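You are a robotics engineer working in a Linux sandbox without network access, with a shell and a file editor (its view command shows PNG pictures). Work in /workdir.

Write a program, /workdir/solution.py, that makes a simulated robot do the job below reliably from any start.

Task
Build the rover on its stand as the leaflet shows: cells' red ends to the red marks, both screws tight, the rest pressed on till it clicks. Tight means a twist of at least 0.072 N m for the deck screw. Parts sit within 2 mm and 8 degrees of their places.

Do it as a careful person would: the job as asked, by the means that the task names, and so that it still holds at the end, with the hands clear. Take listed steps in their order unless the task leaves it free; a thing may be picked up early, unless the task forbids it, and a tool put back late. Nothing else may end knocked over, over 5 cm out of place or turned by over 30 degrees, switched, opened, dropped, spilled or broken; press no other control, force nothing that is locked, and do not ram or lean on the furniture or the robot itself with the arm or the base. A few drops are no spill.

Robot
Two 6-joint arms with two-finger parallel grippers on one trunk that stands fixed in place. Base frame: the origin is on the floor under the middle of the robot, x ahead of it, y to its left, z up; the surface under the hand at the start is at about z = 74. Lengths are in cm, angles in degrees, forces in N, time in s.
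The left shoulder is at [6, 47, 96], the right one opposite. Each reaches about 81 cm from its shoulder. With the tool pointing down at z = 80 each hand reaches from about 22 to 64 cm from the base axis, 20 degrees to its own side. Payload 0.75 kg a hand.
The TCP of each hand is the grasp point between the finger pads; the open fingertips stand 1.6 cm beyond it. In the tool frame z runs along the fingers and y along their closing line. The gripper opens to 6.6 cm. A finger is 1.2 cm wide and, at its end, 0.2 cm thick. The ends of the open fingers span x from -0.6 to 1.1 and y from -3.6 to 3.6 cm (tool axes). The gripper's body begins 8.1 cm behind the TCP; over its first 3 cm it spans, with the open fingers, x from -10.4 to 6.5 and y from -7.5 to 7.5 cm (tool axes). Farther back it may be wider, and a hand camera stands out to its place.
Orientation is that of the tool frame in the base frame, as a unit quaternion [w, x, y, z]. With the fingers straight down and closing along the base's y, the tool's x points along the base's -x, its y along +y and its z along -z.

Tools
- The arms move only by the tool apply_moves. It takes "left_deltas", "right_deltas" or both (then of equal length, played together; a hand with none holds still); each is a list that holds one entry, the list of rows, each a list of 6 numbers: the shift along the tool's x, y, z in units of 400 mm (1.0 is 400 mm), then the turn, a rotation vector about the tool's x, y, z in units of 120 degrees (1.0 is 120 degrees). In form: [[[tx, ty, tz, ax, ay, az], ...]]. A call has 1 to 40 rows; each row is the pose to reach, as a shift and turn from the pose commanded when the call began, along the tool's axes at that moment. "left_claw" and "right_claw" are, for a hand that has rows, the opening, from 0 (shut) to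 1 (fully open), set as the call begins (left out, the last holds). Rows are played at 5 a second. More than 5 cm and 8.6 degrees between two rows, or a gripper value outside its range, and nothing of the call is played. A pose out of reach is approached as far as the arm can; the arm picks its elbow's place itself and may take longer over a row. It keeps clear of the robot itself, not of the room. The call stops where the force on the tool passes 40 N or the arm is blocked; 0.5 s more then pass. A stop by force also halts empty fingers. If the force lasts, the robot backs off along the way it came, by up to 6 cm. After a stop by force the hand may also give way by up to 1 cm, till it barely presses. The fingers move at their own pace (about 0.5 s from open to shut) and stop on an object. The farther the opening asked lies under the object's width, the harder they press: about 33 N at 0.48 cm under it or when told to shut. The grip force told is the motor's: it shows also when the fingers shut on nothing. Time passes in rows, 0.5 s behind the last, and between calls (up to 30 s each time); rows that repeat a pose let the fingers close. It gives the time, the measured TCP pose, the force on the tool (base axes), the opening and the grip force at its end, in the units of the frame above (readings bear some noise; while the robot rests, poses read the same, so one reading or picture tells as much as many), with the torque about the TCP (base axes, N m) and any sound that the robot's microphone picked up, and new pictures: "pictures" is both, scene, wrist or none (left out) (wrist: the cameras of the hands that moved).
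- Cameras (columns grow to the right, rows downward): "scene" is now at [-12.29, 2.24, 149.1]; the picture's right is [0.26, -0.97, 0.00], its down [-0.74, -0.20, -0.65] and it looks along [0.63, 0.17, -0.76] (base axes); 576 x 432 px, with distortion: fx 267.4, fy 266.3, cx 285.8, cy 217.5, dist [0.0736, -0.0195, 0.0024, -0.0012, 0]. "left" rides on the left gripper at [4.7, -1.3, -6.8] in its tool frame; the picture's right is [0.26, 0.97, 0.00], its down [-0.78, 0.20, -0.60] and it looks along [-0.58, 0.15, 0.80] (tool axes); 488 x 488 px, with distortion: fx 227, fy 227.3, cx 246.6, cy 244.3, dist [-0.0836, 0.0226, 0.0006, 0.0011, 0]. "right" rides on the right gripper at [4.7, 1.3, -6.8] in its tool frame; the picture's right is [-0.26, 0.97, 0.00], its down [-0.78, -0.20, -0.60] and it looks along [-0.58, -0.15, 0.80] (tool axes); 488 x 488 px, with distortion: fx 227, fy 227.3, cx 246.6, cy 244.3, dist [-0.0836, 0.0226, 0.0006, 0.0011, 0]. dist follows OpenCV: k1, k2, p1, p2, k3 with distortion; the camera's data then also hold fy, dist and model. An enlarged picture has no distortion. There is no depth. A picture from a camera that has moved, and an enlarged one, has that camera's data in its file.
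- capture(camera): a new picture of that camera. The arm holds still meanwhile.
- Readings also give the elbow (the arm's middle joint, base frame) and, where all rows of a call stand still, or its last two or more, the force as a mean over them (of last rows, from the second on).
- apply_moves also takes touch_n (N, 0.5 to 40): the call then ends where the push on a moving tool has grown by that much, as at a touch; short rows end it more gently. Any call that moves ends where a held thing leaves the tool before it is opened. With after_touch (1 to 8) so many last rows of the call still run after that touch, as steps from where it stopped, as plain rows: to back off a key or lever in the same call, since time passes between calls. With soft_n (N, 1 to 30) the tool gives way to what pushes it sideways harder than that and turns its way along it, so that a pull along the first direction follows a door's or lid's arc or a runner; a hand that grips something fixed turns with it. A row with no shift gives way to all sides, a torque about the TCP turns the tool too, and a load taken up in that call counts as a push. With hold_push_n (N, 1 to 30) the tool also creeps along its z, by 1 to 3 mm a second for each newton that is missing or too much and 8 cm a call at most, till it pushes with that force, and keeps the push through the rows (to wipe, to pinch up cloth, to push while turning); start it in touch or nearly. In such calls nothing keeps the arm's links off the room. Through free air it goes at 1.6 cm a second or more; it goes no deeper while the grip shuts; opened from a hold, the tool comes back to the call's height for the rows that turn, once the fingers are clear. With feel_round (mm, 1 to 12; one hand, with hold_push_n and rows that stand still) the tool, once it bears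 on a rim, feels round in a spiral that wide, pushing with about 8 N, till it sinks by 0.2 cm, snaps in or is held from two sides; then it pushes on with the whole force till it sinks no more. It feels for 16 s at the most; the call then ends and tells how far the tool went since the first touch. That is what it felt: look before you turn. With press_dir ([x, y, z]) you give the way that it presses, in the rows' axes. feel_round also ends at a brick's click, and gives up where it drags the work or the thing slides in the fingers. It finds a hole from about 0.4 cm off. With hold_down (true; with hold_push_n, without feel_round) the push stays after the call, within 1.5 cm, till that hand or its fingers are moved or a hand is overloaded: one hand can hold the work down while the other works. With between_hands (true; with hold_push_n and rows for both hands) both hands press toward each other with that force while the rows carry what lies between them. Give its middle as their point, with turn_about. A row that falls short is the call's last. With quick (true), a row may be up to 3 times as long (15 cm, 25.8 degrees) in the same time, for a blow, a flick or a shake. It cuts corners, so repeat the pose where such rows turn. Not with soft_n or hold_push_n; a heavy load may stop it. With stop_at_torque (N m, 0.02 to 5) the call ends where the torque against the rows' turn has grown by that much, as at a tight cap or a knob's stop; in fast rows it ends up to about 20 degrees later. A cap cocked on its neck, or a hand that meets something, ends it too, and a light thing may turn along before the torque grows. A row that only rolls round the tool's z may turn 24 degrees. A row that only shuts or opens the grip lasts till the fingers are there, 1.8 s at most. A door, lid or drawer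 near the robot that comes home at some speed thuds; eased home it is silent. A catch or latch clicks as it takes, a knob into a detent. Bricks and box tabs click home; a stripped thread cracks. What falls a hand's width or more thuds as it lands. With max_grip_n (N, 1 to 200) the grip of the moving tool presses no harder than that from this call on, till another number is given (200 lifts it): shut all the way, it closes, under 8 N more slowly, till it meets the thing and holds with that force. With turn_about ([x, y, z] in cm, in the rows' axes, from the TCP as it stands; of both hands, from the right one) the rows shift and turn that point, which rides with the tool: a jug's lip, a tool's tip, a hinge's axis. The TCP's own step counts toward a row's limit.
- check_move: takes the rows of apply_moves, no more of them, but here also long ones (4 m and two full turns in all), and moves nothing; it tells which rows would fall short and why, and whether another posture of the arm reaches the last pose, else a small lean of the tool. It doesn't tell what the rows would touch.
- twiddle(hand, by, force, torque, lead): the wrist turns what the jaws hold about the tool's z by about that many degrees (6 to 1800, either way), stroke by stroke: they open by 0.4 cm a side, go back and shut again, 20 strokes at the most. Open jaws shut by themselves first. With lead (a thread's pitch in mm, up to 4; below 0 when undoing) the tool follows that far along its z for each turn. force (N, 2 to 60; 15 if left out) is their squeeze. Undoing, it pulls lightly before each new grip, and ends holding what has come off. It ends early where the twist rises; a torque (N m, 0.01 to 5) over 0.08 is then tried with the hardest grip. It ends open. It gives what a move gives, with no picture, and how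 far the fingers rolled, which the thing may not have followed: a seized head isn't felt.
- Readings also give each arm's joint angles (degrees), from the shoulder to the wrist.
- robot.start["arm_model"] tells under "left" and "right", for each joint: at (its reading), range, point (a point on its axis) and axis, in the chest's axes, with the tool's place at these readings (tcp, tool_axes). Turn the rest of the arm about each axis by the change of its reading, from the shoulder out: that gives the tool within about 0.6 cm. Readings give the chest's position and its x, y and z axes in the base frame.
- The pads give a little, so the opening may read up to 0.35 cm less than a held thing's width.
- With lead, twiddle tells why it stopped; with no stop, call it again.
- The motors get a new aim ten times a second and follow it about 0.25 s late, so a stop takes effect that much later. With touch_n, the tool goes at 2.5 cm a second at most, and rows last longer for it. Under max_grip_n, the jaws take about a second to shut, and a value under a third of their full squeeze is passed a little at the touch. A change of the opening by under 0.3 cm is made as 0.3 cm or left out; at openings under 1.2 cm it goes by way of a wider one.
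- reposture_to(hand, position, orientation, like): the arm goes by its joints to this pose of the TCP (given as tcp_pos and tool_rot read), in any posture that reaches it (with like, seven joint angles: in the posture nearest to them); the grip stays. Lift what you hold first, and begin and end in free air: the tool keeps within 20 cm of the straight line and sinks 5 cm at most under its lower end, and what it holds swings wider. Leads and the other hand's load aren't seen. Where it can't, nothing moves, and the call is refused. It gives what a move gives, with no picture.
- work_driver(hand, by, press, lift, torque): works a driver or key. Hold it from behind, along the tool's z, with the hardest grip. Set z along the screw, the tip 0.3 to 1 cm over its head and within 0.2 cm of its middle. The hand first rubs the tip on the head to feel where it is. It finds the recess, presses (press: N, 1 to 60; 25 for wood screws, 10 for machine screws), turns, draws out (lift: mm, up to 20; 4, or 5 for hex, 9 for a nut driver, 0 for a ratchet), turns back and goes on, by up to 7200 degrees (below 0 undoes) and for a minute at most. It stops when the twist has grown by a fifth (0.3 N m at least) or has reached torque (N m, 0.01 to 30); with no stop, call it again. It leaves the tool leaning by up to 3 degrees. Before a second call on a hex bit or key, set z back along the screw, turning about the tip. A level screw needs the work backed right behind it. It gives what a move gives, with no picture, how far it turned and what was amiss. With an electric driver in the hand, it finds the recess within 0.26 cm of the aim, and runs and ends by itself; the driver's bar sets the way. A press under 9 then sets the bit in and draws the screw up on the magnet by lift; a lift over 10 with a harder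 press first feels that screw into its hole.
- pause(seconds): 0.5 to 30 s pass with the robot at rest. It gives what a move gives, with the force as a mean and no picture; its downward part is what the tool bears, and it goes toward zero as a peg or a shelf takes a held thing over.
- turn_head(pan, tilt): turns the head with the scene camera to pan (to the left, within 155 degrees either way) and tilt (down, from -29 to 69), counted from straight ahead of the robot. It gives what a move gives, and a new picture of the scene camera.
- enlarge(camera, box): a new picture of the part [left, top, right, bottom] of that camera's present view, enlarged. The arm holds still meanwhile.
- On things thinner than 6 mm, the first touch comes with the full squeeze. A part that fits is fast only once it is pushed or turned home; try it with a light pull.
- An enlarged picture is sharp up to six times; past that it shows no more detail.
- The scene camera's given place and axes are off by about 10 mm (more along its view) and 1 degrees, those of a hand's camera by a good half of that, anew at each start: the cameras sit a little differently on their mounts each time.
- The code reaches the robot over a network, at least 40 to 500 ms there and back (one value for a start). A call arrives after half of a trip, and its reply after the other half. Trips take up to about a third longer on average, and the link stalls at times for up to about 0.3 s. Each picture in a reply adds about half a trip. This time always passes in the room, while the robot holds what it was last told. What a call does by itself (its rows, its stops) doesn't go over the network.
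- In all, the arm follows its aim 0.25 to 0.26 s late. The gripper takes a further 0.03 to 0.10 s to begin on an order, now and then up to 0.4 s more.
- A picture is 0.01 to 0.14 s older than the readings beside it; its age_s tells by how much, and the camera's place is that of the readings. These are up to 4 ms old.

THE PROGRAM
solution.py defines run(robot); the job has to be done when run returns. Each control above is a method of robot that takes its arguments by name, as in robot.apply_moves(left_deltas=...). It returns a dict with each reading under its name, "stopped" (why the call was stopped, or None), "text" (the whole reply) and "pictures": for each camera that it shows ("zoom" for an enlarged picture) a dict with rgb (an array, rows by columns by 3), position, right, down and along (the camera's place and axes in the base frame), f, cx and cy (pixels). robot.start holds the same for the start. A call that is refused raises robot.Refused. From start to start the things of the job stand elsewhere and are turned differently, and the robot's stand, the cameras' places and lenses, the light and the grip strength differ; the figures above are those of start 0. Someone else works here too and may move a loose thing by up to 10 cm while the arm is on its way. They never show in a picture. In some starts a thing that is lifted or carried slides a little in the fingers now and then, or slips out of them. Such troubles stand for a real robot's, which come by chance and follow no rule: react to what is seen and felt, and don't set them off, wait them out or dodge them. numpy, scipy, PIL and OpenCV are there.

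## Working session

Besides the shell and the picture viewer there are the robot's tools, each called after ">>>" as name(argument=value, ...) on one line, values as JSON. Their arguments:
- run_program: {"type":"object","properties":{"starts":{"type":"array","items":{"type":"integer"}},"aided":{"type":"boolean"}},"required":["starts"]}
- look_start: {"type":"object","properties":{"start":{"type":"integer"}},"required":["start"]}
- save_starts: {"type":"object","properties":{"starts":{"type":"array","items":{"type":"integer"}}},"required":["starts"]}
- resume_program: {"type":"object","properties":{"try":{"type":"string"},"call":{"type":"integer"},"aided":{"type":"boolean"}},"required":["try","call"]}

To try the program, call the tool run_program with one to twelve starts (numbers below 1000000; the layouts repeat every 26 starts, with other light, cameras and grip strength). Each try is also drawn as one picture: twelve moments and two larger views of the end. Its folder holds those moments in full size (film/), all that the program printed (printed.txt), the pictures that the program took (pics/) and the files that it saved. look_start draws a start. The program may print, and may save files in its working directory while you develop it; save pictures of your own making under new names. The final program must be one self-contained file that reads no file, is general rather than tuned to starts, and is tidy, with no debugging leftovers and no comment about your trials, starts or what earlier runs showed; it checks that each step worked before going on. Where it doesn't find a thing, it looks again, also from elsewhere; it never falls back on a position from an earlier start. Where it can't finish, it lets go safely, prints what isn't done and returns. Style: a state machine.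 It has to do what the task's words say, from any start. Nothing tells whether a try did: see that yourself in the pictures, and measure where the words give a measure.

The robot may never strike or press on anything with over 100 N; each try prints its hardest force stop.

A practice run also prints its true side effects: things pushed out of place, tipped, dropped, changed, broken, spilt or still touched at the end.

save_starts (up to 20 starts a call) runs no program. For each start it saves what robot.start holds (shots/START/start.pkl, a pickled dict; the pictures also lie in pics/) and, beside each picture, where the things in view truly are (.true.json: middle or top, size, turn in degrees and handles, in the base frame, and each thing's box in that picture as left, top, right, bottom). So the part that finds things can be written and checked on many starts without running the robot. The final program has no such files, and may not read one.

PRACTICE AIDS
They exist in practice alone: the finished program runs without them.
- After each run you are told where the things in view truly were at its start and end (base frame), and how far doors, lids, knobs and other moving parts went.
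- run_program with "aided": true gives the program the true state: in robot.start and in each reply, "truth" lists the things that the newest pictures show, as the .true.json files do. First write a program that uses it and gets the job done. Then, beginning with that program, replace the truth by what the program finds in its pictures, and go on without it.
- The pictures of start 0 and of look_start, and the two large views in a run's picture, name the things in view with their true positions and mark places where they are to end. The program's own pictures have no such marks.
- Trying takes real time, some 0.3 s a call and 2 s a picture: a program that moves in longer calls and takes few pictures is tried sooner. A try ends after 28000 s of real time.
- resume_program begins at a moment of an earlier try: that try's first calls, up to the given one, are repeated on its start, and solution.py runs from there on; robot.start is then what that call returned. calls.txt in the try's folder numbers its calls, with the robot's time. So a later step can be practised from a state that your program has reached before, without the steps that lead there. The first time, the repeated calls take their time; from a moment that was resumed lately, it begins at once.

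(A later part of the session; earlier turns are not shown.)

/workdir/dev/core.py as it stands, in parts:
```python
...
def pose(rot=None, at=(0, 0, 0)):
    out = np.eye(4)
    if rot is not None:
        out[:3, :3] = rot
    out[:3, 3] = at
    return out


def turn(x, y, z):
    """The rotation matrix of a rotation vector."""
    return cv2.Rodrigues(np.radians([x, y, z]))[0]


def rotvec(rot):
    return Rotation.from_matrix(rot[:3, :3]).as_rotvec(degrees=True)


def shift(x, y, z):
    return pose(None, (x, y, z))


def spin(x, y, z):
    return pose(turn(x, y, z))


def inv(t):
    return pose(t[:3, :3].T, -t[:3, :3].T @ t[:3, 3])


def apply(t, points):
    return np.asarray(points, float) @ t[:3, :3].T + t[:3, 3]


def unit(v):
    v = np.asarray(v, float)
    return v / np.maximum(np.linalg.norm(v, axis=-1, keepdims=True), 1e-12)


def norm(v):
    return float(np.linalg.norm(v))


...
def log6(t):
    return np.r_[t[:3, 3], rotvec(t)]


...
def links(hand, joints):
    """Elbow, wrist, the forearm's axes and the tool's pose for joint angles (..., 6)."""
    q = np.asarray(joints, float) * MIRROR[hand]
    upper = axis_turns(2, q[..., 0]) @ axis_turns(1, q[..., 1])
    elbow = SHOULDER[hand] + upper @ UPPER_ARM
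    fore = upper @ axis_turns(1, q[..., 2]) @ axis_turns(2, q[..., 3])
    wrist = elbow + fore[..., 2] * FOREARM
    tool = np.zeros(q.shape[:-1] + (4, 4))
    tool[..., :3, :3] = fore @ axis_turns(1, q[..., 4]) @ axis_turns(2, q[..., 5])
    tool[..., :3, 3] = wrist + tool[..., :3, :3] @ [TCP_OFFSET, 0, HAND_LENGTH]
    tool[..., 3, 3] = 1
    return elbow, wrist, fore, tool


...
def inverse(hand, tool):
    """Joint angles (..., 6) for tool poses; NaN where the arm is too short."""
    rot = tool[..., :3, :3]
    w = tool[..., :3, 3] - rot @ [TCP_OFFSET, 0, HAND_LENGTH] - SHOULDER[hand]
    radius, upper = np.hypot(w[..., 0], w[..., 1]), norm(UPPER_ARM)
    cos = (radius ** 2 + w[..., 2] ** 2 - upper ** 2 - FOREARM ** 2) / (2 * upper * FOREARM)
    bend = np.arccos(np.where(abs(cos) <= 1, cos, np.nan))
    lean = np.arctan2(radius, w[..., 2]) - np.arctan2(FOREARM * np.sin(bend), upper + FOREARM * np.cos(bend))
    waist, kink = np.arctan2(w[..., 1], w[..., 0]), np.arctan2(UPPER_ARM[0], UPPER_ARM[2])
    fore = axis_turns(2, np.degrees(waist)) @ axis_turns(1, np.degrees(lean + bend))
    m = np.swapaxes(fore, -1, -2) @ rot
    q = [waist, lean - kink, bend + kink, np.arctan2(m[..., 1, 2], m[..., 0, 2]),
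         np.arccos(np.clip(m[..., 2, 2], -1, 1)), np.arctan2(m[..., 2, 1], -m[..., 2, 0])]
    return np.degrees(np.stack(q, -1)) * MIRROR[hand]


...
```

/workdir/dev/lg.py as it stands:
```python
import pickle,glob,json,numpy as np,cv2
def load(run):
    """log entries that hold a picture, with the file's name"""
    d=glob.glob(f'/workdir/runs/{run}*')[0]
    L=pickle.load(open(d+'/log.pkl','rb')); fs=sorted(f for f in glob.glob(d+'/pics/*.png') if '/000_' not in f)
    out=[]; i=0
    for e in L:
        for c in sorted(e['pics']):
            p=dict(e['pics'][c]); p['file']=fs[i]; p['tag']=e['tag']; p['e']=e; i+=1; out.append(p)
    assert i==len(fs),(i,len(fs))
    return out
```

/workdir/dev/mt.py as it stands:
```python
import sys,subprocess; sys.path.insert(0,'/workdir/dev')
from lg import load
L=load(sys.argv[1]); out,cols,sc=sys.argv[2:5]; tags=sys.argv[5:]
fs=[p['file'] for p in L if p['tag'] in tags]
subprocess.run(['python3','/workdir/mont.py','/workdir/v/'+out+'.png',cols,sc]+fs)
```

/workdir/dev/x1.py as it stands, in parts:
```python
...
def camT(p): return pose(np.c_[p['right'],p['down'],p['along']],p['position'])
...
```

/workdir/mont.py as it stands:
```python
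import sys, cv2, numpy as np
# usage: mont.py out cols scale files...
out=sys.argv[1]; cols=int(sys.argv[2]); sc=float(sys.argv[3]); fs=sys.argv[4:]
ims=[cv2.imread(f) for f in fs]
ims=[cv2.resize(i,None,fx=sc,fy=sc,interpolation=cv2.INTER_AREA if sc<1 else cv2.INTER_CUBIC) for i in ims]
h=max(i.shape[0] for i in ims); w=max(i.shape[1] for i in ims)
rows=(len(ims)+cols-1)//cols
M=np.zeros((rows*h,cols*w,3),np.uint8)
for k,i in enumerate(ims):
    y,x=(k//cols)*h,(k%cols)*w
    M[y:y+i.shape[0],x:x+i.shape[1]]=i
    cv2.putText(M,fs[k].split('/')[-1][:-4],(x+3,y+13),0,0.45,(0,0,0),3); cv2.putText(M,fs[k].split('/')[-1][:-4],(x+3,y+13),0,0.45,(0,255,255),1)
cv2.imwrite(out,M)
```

View /workdir/v/a.png

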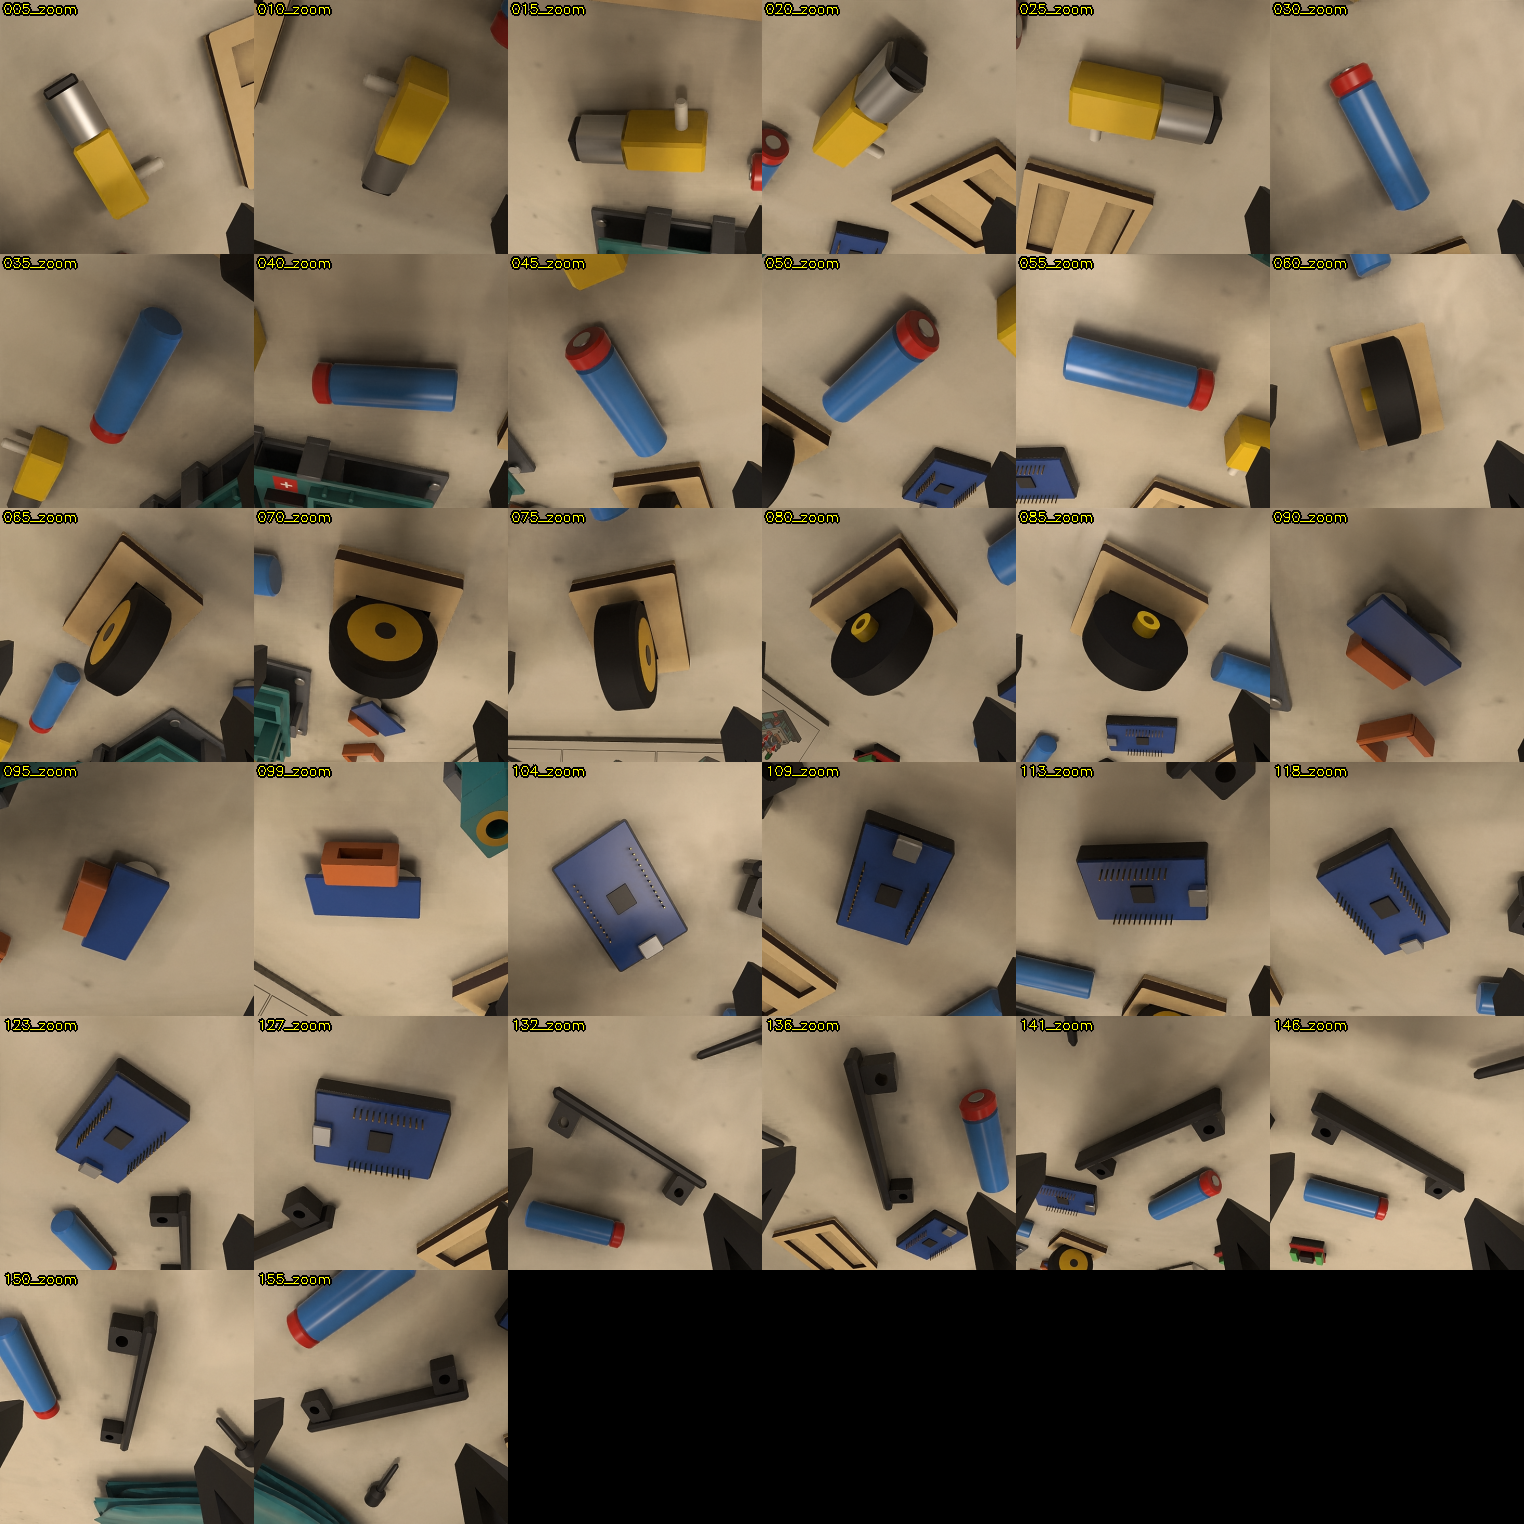

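View /workdir/v/b.png

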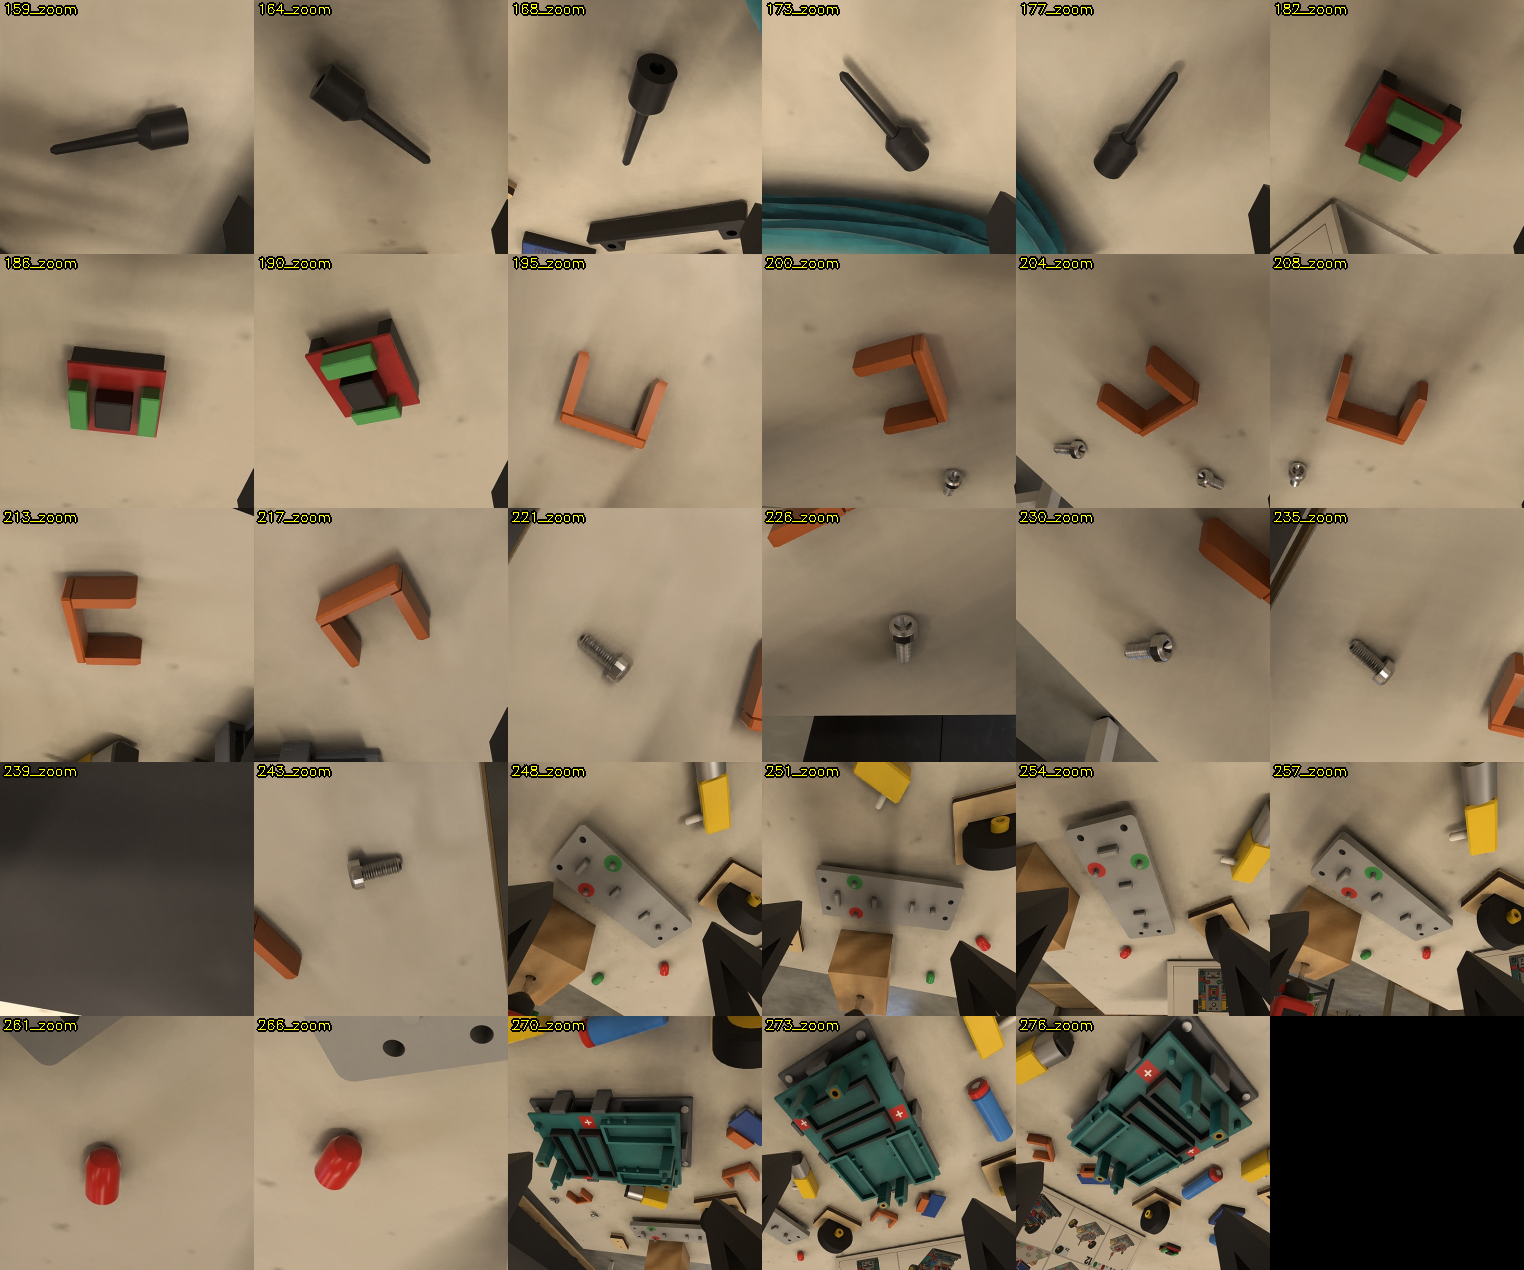

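```bash
cd /workdir; sed -i 's/UPPER_ARM, FOREARM, HAND_LENGTH, TCP_OFFSET = .*/UPPER_ARM, FOREARM, HAND_LENGTH = np.array([5.955, 0, 30.0]), 30.0, 19.97/; s/tool\[..., :3, :3\] @ \[TCP_OFFSET, 0, HAND_LENGTH\]/tool[..., :3, 2] * HAND_LENGTH/; s/rot @ \[TCP_OFFSET, 0, HAND_LENGTH\]/rot[..., 2] * HAND_LENGTH/' dev/core.py; python3 - <<'EOF'
import sys; sys.path.insert(0,'/workdir/dev')
from lg import *
L=[p for p in load('006') if p['tag']=='leafz']
# stitch all enlarged views (same centre) into one picture
f=2400; W,H=1500,1150; acc=np.zeros((H,W,3),np.float32); wt=np.zeros((H,W),np.float32)
cs=np.array([[(288-p['cx'])/p['f'],(217-p['cy'])/p['f']] for p in L]); c=(cs.max(0)+cs.min(0))/2
for p in L:
    im=cv2.imread(p['file']).astype(np.float32); k=f/p['f']
    M=np.array([[k,0,W/2-c[0]*f-k*p['cx']],[0,k,H/2-c[1]*f-k*p['cy']]])
    m=np.zeros(im.shape[:2],np.float32); m[4:-4,4:-4]=1
    m=cv2.warpAffine(m,M,(W,H)); acc+=cv2.warpAffine(im,M,(W,H),flags=cv2.INTER_CUBIC)*m[...,None]; wt+=m
o=(acc/np.maximum(wt,1e-3)[...,None]*1.3).clip(0,255).astype(np.uint8)[180:1050,200:1350]
cv2.imwrite('/workdir/v/a.png',cv2.resize(o,None,fx=1.4,fy=1.4,interpolation=cv2.INTER_CUBIC))
EOF
```

```text
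(no output)
```

View /workdir/v/a.png

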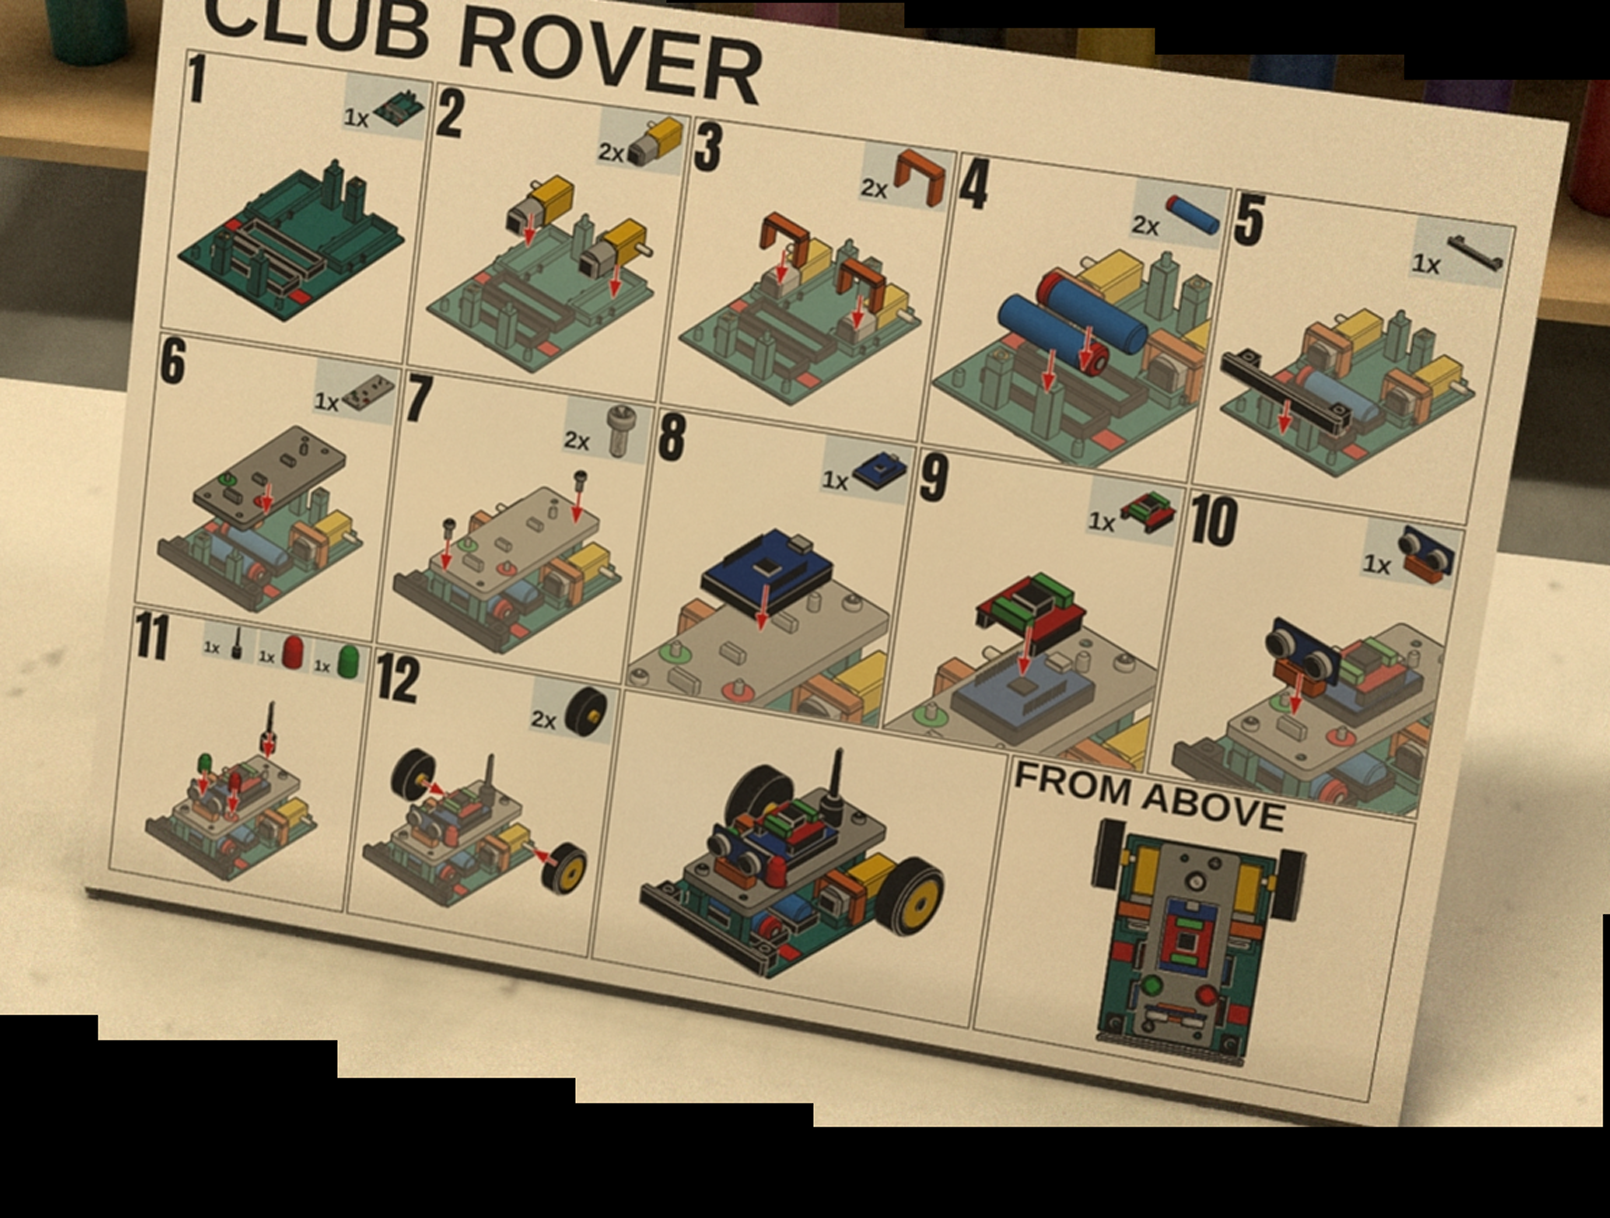

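```bash
cd /workdir
cat > dev/geom.py <<'EOF'


# ---------------------------------------------------------------- solids

COLOURS = ("table", "black", "grey", "steel", "teal", "yellow", "orange", "red", "green", "sky", "navy", "wood")
TO_X, TO_Y = spin(0, 90, 0), spin(-90, 0, 0)  # these turn a solid's z axis into x and into y


def solid(points, colour, crease=50.0):
    """A convex solid in a list of its own. Edges flatter than the crease show only as outlines."""
    return [(np.array(points, float), colour, crease)]


def box(xs, ys, zs, colour, bevel=0.0):
    corners = np.array(list(itertools.product(xs, ys, zs)), float)
    if not bevel:
        return solid(corners, colour)
    inward = bevel * np.sign(corners.mean(0) - corners)
    return solid(np.vstack([corners + inward * (1 - axis) for axis in np.eye(3)]), colour)


def prism(outline, zs, colour):
    return solid([(x, y, z) for z in zs for x, y in outline], colour)


def lathe(profile, colour, at=(0, 0), sides=24):
    """A round solid about z from (radius, z) pairs."""
    a = np.arange(sides) * 2 * np.pi / sides
    grow = 2 / (1 + np.cos(np.pi / sides))
    return solid(np.vstack([np.c_[at[0] + grow * r * np.cos(a), at[1] + grow * r * np.sin(a), np.full(sides, z)]
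                            for r, z in profile]), colour)


def rod(radius, zs, colour, at=(0, 0), sides=16):
    return lathe([(radius, z) for z in zs], colour, at, sides)


def spot(radius, z, colour, at=(0, 0)):
    """A round mark, or the mouth of a hole."""
    return rod(radius, (z - 0.003, z + 0.003), colour, at)


def rounded(half_x, half_y, radius):
    """The outline of a rectangle with round corners."""
    a = np.radians([90 * k + step for k in range(4) for step in (0, 30, 60, 90)])
    signs = np.repeat([(1, 1), (-1, 1), (-1, -1), (1, -1)], 4, axis=0)
    return signs * [half_x - radius, half_y - radius] + radius * np.c_[np.cos(a), np.sin(a)]


def moved(t, solids):
    return [(apply(t, points), colour, crease) for points, colour, crease in solids]


def mirrored(solids, axis):
    """The solids and their mirror images."""
    return solids + moved(pose(np.diag(1 - 2 * np.eye(3)[axis])), solids)


def frame(centre, half_x, half_y, wall, height, colour):
    """Four walls round a pocket."""
    walls = mirrored(box((half_x, half_x + wall), (-half_y - wall, half_y + wall), (0, height), colour), 0)
    walls += mirrored(box((-half_x, half_x), (half_y, half_y + wall), (0, height), colour), 1)
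    return moved(shift(*centre, 0), walls)


class Shape:
    """A rigid thing of convex solids, with its faces and edges."""

    def __init__(self, solids):
        self.points = np.vstack([s[0] for s in solids])
        self.starts = np.cumsum([0] + [len(s[0]) for s in solids])[:-1]
        self.colours = np.array([COLOURS.index(s[1]) for s in solids])
        self.bounds = np.array([(s[0].min(0), s[0].max(0)) for s in solids])
        self.low, self.high = self.points.min(0), self.points.max(0)
        self.centre, self.radius = (self.low + self.high) / 2, norm(self.high - self.low) / 2
        self.planes, ends, normals, sharp = [], [], [], []
        for start, (points, _, crease) in zip(self.starts, solids):
            hull = ConvexHull(points)
            self.planes.append(np.unique(hull.equations.round(6) + 0.0, axis=0))
            face, corner = np.nonzero(hull.neighbors > np.arange(len(hull.neighbors))[:, None])
            pair = hull.equations[np.c_[face, hull.neighbors[face, corner]], :3]
            cos = (pair[:, 0] * pair[:, 1]).sum(1)
            real = cos < 0.9999
            ends.append(start + hull.simplices[face[:, None], (corner[:, None] + [1, 2]) % 3][real])
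            normals.append(pair[real])
            sharp.append(cos[real] < np.cos(np.radians(crease)))
        self.ends, self.normals, self.sharp = np.vstack(ends), np.vstack(normals), np.concatenate(sharp)


def cast(things, rays):
    """What rays (x, y, 1) from a camera meet among (shape, pose in the camera's frame) pairs.

    Gives the inverse depth, the index of the thing (-1 for none), its colour and its normal."""
    count = len(rays)
    near, which, colour, normal = np.zeros(count), np.full(count, -1), np.full(count, -1), np.zeros((count, 3))
    rx, ry = rays[:, 0].copy(), rays[:, 1].copy()
    left, right, top, bottom = rx.min(), rx.max(), ry.min(), ry.max()
    for index, (shape, t) in enumerate(things):
        p = apply(t, shape.points)
        flat = p[:, :2] / np.maximum(p[:, 2:], 0.05)
        low, high = np.minimum.reduceat(flat, shape.starts), np.maximum.reduceat(flat, shape.starts)
        eye = inv(t)[:3, 3]
        for k in np.nonzero((high[:, 0] > left) & (low[:, 0] < right) & (high[:, 1] > top) & (low[:, 1] < bottom))[0]:
            some = np.nonzero((rx > low[k, 0]) & (rx < high[k, 0]) & (ry > low[k, 1]) & (ry < high[k, 1]))[0]
            planes = shape.planes[k]
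            side = planes[:, :3] @ eye + planes[:, 3] + 1e-9
            front = side > 0
            if not len(some) or not front.any():
                continue
            n = planes[:, :3] @ t[:3, :3].T
            w = rays[some] @ (n / -side[:, None]).T
            entry = w[:, front]
            face, depth = entry.argmin(1), entry.min(1)
            hit = (depth > w[:, ~front].max(1, initial=0.0)) & (depth > near[some])
            some = some[hit]
            near[some], which[some], colour[some], normal[some] = depth[hit], index, shape.colours[k], n[front][face[hit]]
    return near, which, colour, normal
EOF
cat > dev/vis0.py <<'EOF'
# dev-time edge fitter for model building
class V0:
    def __init__(s,p):
        s.p=p; s.bgr=cv2.imread(p['file']); s.f,s.c=p['f'],np.array([p['cx'],p['cy']])-0.5
        s.im=cv2.GaussianBlur(s.bgr.astype(np.float32),(0,0),0.8); s.size=np.array(s.bgr.shape[1::-1]); s.T=camT(p)
    def px(s,P): return P[...,:2]/P[...,2:]*s.f+s.c
    def rays(s,uv): return np.c_[(uv-s.c)/s.f,np.ones(len(uv))]
def samples0(v,sh,T,step=4,others=()):
    eye=inv(T)[:3,3]; a,b=sh.points[sh.ends[:,0]],sh.points[sh.ends[:,1]]
    fr=np.einsum('ekj,ej->ek',sh.normals,eye-a)>0
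    e=np.nonzero((fr[:,0]!=fr[:,1])|(sh.sharp&fr[:,0]))[0]
    A,B=apply(T,a[e]),apply(T,b[e]); ok=(A[:,2]>.3)&(B[:,2]>.3); e,A,B=e[ok],A[ok],B[ok]
    d=v.px(B)-v.px(A); L=np.linalg.norm(d,axis=1); cum=np.r_[0,np.cumsum(L)]
    s=np.arange(step/2,cum[-1],step); k=np.searchsorted(cum,s)-1; t=(s-cum[k])/L[k]
    P=A[k]+(B[k]-A[k])*t[:,None]; uv=v.px(P); n=unit(d[k])[:,::-1]*[1,-1]
    ok=((uv>4)&(uv<v.size-5)).all(1); e,t,P,uv,n=e[k][ok],t[ok],P[ok],uv[ok],n[ok]
    if not len(e): return e,t,n
    w,wh,c,nr=[x.reshape(3,len(e),*x.shape[1:]) for x in cast([(sh,T)]+list(others),v.rays(np.vstack([uv,uv-n*1.2,uv+n*1.2])))]
    vis=w[0]*(P[:,2]-0.03)<1
    real=(c[1]!=c[2])|((nr[1]*nr[2]).sum(1)<0.85)|(abs(w[1]-w[2])*P[:,2]**2>0.25)
    ok=vis&real
    return e[ok],t[ok],n[ok]
def pts0(sh,e,t): a,b=sh.points[sh.ends[e,0]],sh.points[sh.ends[e,1]]; return a+(b-a)*t[:,None]
def match0(v,uv,n,R,thr=3):
    s=np.arange(-R-1,R+1.01,0.5); tg=n[:,::-1]*[1,-1]; pr=0
    for o in(-1.5,0,1.5):
        m=(uv[:,None]+n[:,None]*s[None,:,None]+tg[:,None]*o).astype(np.float32)
        pr=pr+cv2.remap(v.im,m[...,0],m[...,1],cv2.INTER_CUBIC,borderMode=cv2.BORDER_REPLICATE)/3
    g=np.linalg.norm(pr[:,2:]-pr[:,:-2],axis=2); s=s[1:-1]
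    pk=(g[:,1:-1]>=g[:,:-2])&(g[:,1:-1]>=g[:,2:])
    sc=pk*np.minimum(g[:,1:-1],25)**.7*np.exp(-.5*(s[1:-1]/R*1.5)**2); k=sc.argmax(1)+1; i=np.arange(len(k))
    g0,g1,g2=g[i,k-1],g[i,k],g[i,k+1]; off=s[k]+.25*(g0-g2)/np.minimum(g0-2*g1+g2,-1e-6)
    return off,np.clip((g1-thr)/12,0,1)*(sc.max(1)>0)
def coarse0(v,sh,T,R=40,others=()):
    e,t,n=samples0(v,sh,T,5,others); uv=v.px(apply(T,pts0(sh,e,t)))
    b=cv2.GaussianBlur(v.im,(0,0),1.5); gx,gy=cv2.Sobel(b,-1,1,0)/8,cv2.Sobel(b,-1,0,1)/8
    xx,xy,yy=(gx*gx).sum(2),(gx*gy).sum(2),(gy*gy).sum(2); nm=xx+yy+30
    F=np.dstack([(xx-yy)/nm,2*xy/nm]); F=cv2.GaussianBlur(F,(0,0),1.5); best=None; c=uv.mean(0)
    Fp=cv2.copyMakeBorder(F,R,R,R,R,cv2.BORDER_CONSTANT)
    for ang in(-3,-1.5,0,1.5,3):
      for k in(.95,.975,1,1.025,1.05):
        M=turn(0,0,ang)[:2,:2]; u=np.clip(np.round((uv-c)@M.T*k+c).astype(int),0,v.size-1); m=n@M.T; S=0
        for (x,y),(a,bb) in zip(u,m): S=S+Fp[y:y+2*R+1:2,x:x+2*R+1:2]@np.float32([a*a-bb*bb,2*a*bb])
        j=np.unravel_index(S.argmax(),S.shape)
        if best is None or S.max()>best[0]: best=(S.max(),ang,k,np.array(j[::-1])*2-R)
    _,ang,k,d=best; C=apply(T,pts0(sh,e,t)).mean(0); a=unit(v.rays(c[None])[0]); b=unit(v.rays((c+d)[None])[0])
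    return pose(turn(*np.degrees(np.cross(a,b))))@shift(*(C/k))@pose(turn(*(a*ang)))@shift(*-C)@T
def bundle(fn,par,free,views,Ts,Rs=(8,6,4,3,2,2,1.5,1.5),prior=(1,2),others=None,pprior=.1):
    par=dict(par); p0=dict(par); T0=[T.copy() for T in Ts]; Ts=list(Ts); nf=len(free); nv=len(views)
    for R in Rs:
        sh=Shape(fn(**par)); dP=[]
        for k in free:
            q=dict(par); q[k]+=1e-3; dP.append((np.vstack([s[0] for s in fn(**q)])-sh.points)/1e-3)
        data=[]
        for j,(v,T) in enumerate(zip(views,Ts)):
            e,t,n=samples0(v,sh,T,3,others(j) if others else ()); P=apply(T,pts0(sh,e,t)); off,w=match0(v,v.px(P),n,R)
            g=np.c_[n,-(n*P[:,:2]).sum(1)/P[:,2]]*v.f/P[:,2:]; c=apply(T,sh.centre)
            J=np.zeros((len(e),nf+6*nv)); J[:,nf+6*j:nf+6*j+6]=np.c_[g,np.cross(P-c,g)*np.pi/180]
            for i,d in enumerate(dP): J[:,i]=(((d[sh.ends[e,0]]*(1-t[:,None])+d[sh.ends[e,1]]*t[:,None])@T[:3,:3].T)*g).sum(1)
            data.append((J,off,w))
        J,off,w=[np.concatenate(x) for x in zip(*data)]
        pw=np.r_[np.full(nf,1/pprior**2),np.tile(np.repeat([1/prior[0]**2,1/prior[1]**2],3),nv)]
        x0=np.r_[[p0[k]-par[k] for k in free],np.concatenate([np.r_[apply(a,sh.centre)-apply(b,sh.centre),rotvec(a[:3,:3]@b[:3,:3].T)] for a,b in zip(T0,Ts)])]
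        x=np.zeros(len(pw))
        for it in range(6):
            r=off-J@x; W=w/(1+(r/(R/3))**2)**2*.2
            H=J.T@(J*W[:,None])+np.diag(pw); x=np.linalg.solve(H,J.T@(W*off)+pw*x0)
        for i,k in enumerate(free): par[k]+=x[i]
        for j in range(nv):
            c=apply(Ts[j],sh.centre); d=x[nf+6*j:nf+6*j+6]; Ts[j]=shift(*(c+d[:3]))@spin(*d[3:])@shift(*-c)@Ts[j]
    sd=np.sqrt(np.diag(np.linalg.inv(H)))
    print('inl',[round(float(((abs(o)<1)&(w>0)).mean()),2) for _,o,w in data],'rms',round(float(np.sqrt((W*r*r).sum()/W.sum())),2))
    print(', '.join(f'{k}={par[k]:.3f}' +('?' if sd[i]>.03 else '') for i,k in enumerate(free)))
    return par,Ts
def overlay(v,sh,T,k=2,crop=True,others=(),size=None):
    e,t,n=samples0(v,sh,T,2.5,others); uv=v.px(apply(T,pts0(sh,e,t))); im=v.bgr
    lo,hi=(np.maximum(uv.min(0)-15,0).astype(int),np.minimum(uv.max(0)+15,v.size).astype(int)) if crop else (np.zeros(2,int),v.size)
    if size: k=size/max(hi-lo)
    im=cv2.resize((255*(im[lo[1]:hi[1],lo[0]:hi[0]]/255.)**.7).astype(np.uint8),None,fx=k,fy=k,interpolation=cv2.INTER_CUBIC)
    for u in (uv-lo+.5)*k-.5: cv2.circle(im,tuple(np.round(u*8).astype(int)),4,(255,0,255),-1,cv2.LINE_AA,3)
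    return im
def sheet(ims,cols,name='a'):
    h=max(i.shape[0] for i in ims); w=max(i.shape[1] for i in ims); rows=(len(ims)+cols-1)//cols; M=np.zeros((rows*h,cols*w,3),np.uint8)
    for k,i in enumerate(ims): y,x=(k//cols)*h,(k%cols)*w; M[y:y+i.shape[0],x:x+i.shape[1]]=i
    cv2.imwrite(f'/workdir/v/{name}.png',M)
def ortho(v,T,xr,yr,z,ppc=60,grid=1):
    """the picture laid on the plane z of frame T (object in camera), with a cm grid at the borders"""
    xs=np.arange(xr[0],xr[1],1/ppc); ys=np.arange(yr[1],yr[0],-1/ppc); Xg,Yg=np.meshgrid(xs,ys)
    m=v.px(apply(T,np.dstack([Xg,Yg,np.full(Xg.shape,z)]))).astype(np.float32)
    im=(255*(cv2.remap(v.bgr,m[...,0],m[...,1],cv2.INTER_CUBIC)/255.)**.7).astype(np.uint8); o=im.copy()
    for x in np.arange(np.ceil(xr[0]),xr[1],grid): u=int((x-xr[0])*ppc); cv2.line(o,(u,0),(u,9999),(255,255,255),1); cv2.putText(im,f'{x:g}',(u+2,12),0,.4,(255,0,255),1)
    for y in np.arange(np.ceil(yr[0]),yr[1],grid): u=int((yr[1]-y)*ppc); cv2.line(o,(0,u),(9999,u),(255,255,255),1); cv2.putText(im,f'{y:g}',(2,u-2),0,.4,(255,0,255),1)
    return cv2.addWeighted(im,.7,o,.3,0)
EOF
cat > dev/d.py <<'EOF'
import sys; sys.path.insert(0,'/workdir/dev')
from lg import load
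for _f in ('core','geom','x1','vis0'): exec(open(f'/workdir/dev/{_f}.py').read())
np.set_printoptions(suppress=True,precision=2,linewidth=200)
EOF
cd dev; python3 - <<'EOF'
exec(open('d.py').read())
import scipy.optimize as so
L=[p for p in load('004') if p['tag']=='chassis' and 'dist' not in p]
L+= [p for p in load('006') if p['tag']=='stand']
print([(p['file'][-12:-9],round(p['f'])) for p in L])
v=V0(L[3])  # 018
# triangulate the two plus marks & brass inserts from 2x zooms
obs={'013':{'pr':(654-488,75),'pl':(820-488,201),'bf':(826-488,76),'br':(673-488,333)},'018':{'pr':(1141-976,72),'pl':(1306-976,191),'bf':(1304-976,33),'br':(1164-976,327)},
'024':{'pl':(236,605-488),'bf':(62,539-488),'br':(267,843-488)},'029':{'pr':(613-488,856-488),'pl':(613-488,673-488),'br':(822-488,782-488)},'036':{'pr':(1312-976,567-488),'pl':(1310-976,769-488),'bf':(1426-976,697-488),'br':(1121-976,766-488)}}
for k in('pr','pl','bf','br'):
    A=0;b=0;rs=[]
    for p in L:
        o=obs.get(p['file'][-12:-9],{}) if '004_' in p['file'] else {}
        if k in o:
            v=V0(p); d=unit(v.T[:3,:3]@v.rays(np.array([o[k]],float))[0]); M=np.eye(3)-np.outer(d,d); A=A+M; b=b+M@v.T[:3,3]; rs.append((M,v.T[:3,3]))
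    X_=np.linalg.solve(A,b); print(k,X_,[round(norm(M@(X_-o)),2) for M,o in rs])
v=V0(L[3]); T=inv(v.T)@shift(40.5,14,0)@spin(0,0,-90)
sheet([ortho(v,T,(-8,8),(-9,9),76.7,45),ortho(V0(L[0]),inv(V0(L[0]).T)@shift(40.5,14,0)@spin(0,0,-90),(-8,8),(-9,9),76.7,45)],2)
EOF
```

```text
[('013', 428), ('014', 780), ('015', 800), ('018', 429), ('019', 781), ('020', 806), ('024', 430), ('025', 783), ('026', 798), ('029', 430), ('031', 793), ('032', 791), ('036', 429), ('037', 792), ('038', 792), ('270', 539), ('273', 536), ('276', 537)]
pr [33.54  9.02 76.66] [0.28, 0.3, 0.77, 0.43]
pl [36.7  17.57 76.56] [0.27, 0.31, 0.31, 0.62, 0.5]
bf [31.6  15.1  79.49] [0.12, 0.22, 0.46, 0.42]
br [43.85 12.02 79.95] [0.3, 0.16, 0.31, 0.56, 0.5]
```

View /workdir/v/a.png

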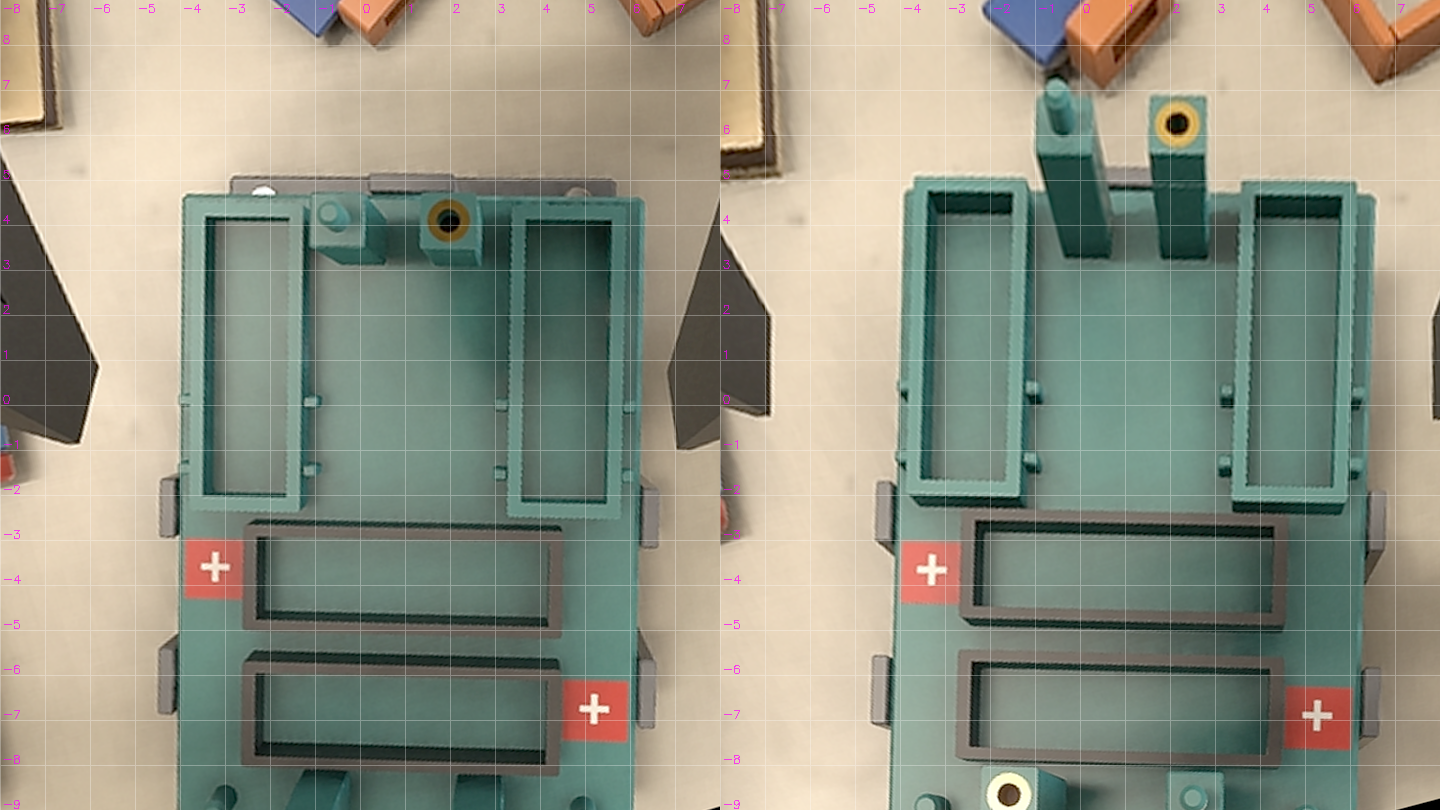

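```bash
cd /workdir/dev; cat > m_chassis.py <<'EOF'
exec(open('d.py').read())
def chassis(hx,y0,y1,th,px,py,phx,phy,pw,ph,ry,rd,rw,ro,rh,c1,c2,chx,chy,cw,ch,m0,m1,mh,rx,ry2,fx,fy,ps,hh,br,bh,gr,gh,bx,by,bpr,bph,plus,pt):
    s=prism(rounded(hx,(y1-y0)/2,.15)+[0,(y0+y1)/2],(-th,0),'teal')
    m=frame((px,py),phx,phy,pw,ph,'teal')
    for y in(ry-rd,ry+rd):
        m+=box((px+phx+pw,px+phx+pw+ro),(y-rw,y+rw),(0,rh),'teal')+box((px-phx-pw-ro,px-phx-pw),(y-rw,y+rw),(0,rh),'teal')
    for x,y in((rx,ry2),(fx,fy)): m+=box((x-ps,x+ps),(y-ps,y+ps),(0,hh),'teal')
    m+=lathe([(bpr,0),(bpr,bph-.12),(bpr-.1,bph)],'teal',(bx,by),12)
    s+=mirrored(m,0)
    for y,sg in((c1,-1),(c2,1)):
        s+=frame((0,y),chx,chy,cw,ch,'black')+box((sg*m0,sg*m1),(y-mh,y+mh),(0,.01),'red'); c=sg*(m0+m1)/2
        s+=box((c-plus,c+plus),(y-pt,y+pt),(0,.015),'table')+box((c-pt,c+pt),(y-plus,y+plus),(0,.015),'table')
    for x,y in((rx,ry2),(-fx,fy)):
        s+=spot(br,hh,'yellow',(x,y))+spot(bh,hh+.003,'black',(x,y))+lathe([(gr,hh),(gr,hh+gh-.12),(gr-.1,hh+gh)],'teal',(-x,y),12)
    return s
par=dict(hx=5.15,y0=-7.4,y1=7.4,th=.3,px=3.45,py=3.85,phx=.95,phy=3.15,pw=.3,ph=.7,ry=2.07,rd=.75,rw=.125,ro=.3,rh=.5,c1=-1.05,c2=-4.,chx=3.27,chy=.95,cw=.3,ch=.6,m0=3.6,m1=5.05,mh=.7,rx=1.1,ry2=6.55,fx=1.7,fy=-6.1,ps=.55,hh=3.1,br=.42,bh=.23,gr=.24,gh=.6,bx=4.1,by=-6.2,bpr=.25,bph=.7,plus=.35,pt=.06)
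if __name__=='__main__':
    L=[p for p in load('004') if p['tag']=='chassis' and 'dist' not in p]+[p for p in load('006') if p['tag']=='stand']
    vs=[V0(p) for p in L]; W=shift(37.7,13,76.7)@spin(0,0,-91); sh=Shape(chassis(**par))
    Ts=[]
    for i,v in enumerate(vs):
        if v.f<600: T=coarse0(v,sh,inv(v.T)@W,50); T=bundle(chassis,par,[],[v],[T],(8,6,4,3),(2,5))[1][0]
        Ts.append(T)
    free=[k for k in par if k!='hx']
    par,Ts=bundle(chassis,par,free,vs,Ts,(10,8,6,6,5,4,4,3,3,2,2,2),(2,5),pprior=.2)
    sh=Shape(chassis(**par)); pickle.dump((par,Ts),open('chassis.pkl','wb'))
    for v,T in zip(vs,Ts): print(v.p['file'][-12:-9],log6(v.T@T@spin(0,0,90)),np.delete(v.p['e']['read']['left_joint angles'],2) if 'read' in v.p['e'] else '')
    sheet([overlay(vs[i],sh,Ts[i],size=720) for i in(1,5,15,17)],2)
EOF
python3 m_chassis.py
```

```text
inl [0.49] rms 0.58

inl [0.55] rms 0.62

inl [0.46] rms 0.6

inl [0.48] rms 0.57

inl [0.53] rms 0.59

inl [0.57] rms 0.56

inl [0.55] rms 0.58

inl [0.48] rms 0.6

inl [0.94, 0.9, 0.92, 0.92, 0.9, 0.91, 0.88, 0.83, 0.89, 0.87, 0.8, 0.86, 0.86, 0.86, 0.88, 0.86, 0.86, 0.81] rms 0.22
y0=-7.389?, y1=7.407?, th=0.311, px=3.447, py=3.764?, phx=0.917, phy=3.030, pw=0.291, ph=0.725, ry=2.068?, rd=0.748, rw=0.090, ro=0.321, rh=0.558, c1=-0.998?, c2=-3.969?, chx=3.189, chy=0.906, cw=0.248, ch=0.759, m0=3.537, m1=4.980, mh=0.675, rx=1.054, ry2=6.377?, fx=1.729, fy=-5.977?, ps=0.516, hh=3.064, br=0.405, bh=0.218, gr=0.241, gh=0.760, bx=4.033, by=-6.171?, bpr=0.281, bph=0.859, plus=0.344, pt=0.017
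013 [37.59 12.91 77.03 -1.51 -0.93 -1.69] 
014 [37.58 12.9  77.04 -1.56 -0.94 -1.7 ] 
015 [37.58 12.9  77.04 -1.57 -0.88 -1.73] 
018 [37.75 12.98 76.62 -2.11 -0.99 -0.85] 
019 [37.74 12.98 76.62 -2.2  -1.08 -0.83] 
020 [37.74 12.98 76.63 -2.13 -1.07 -0.9 ] 
024 [37.17 13.21 76.86 -1.23 -0.6  -1.74] 
025 [37.16 13.21 76.85 -1.05 -0.66 -1.77] 
026 [37.17 13.21 76.85 -1.39 -0.67 -1.71] 
029 [37.04 13.68 76.91 -0.96 -0.63 -2.01] 
031 [37.05 13.68 76.92 -0.94 -0.67 -2.02] 
032 [37.04 13.67 76.92 -1.03 -0.64 -1.97] 
036 [38.04 13.24 76.87 -1.69 -1.38 -1.31] 
037 [38.04 13.23 76.89 -1.86 -1.52 -1.3 ] 
038 [38.05 13.24 76.87 -1.59 -1.4  -1.36] 
270 [37.8  14.4  77.02 -0.26 -2.18 -0.65] [  11.1   22.9   90.9   30.2   76.6 -112.2]
273 [37.09 13.13 77.82 -0.84 -1.29 -1.67] [ 47.1  -9.5 124.2  -1.7  46.1   4.3]
276 [37.16 12.47 77.   -0.82  0.57 -2.41] [ 75.   27.3  81.7 -30.1  79.2 109.1]
```

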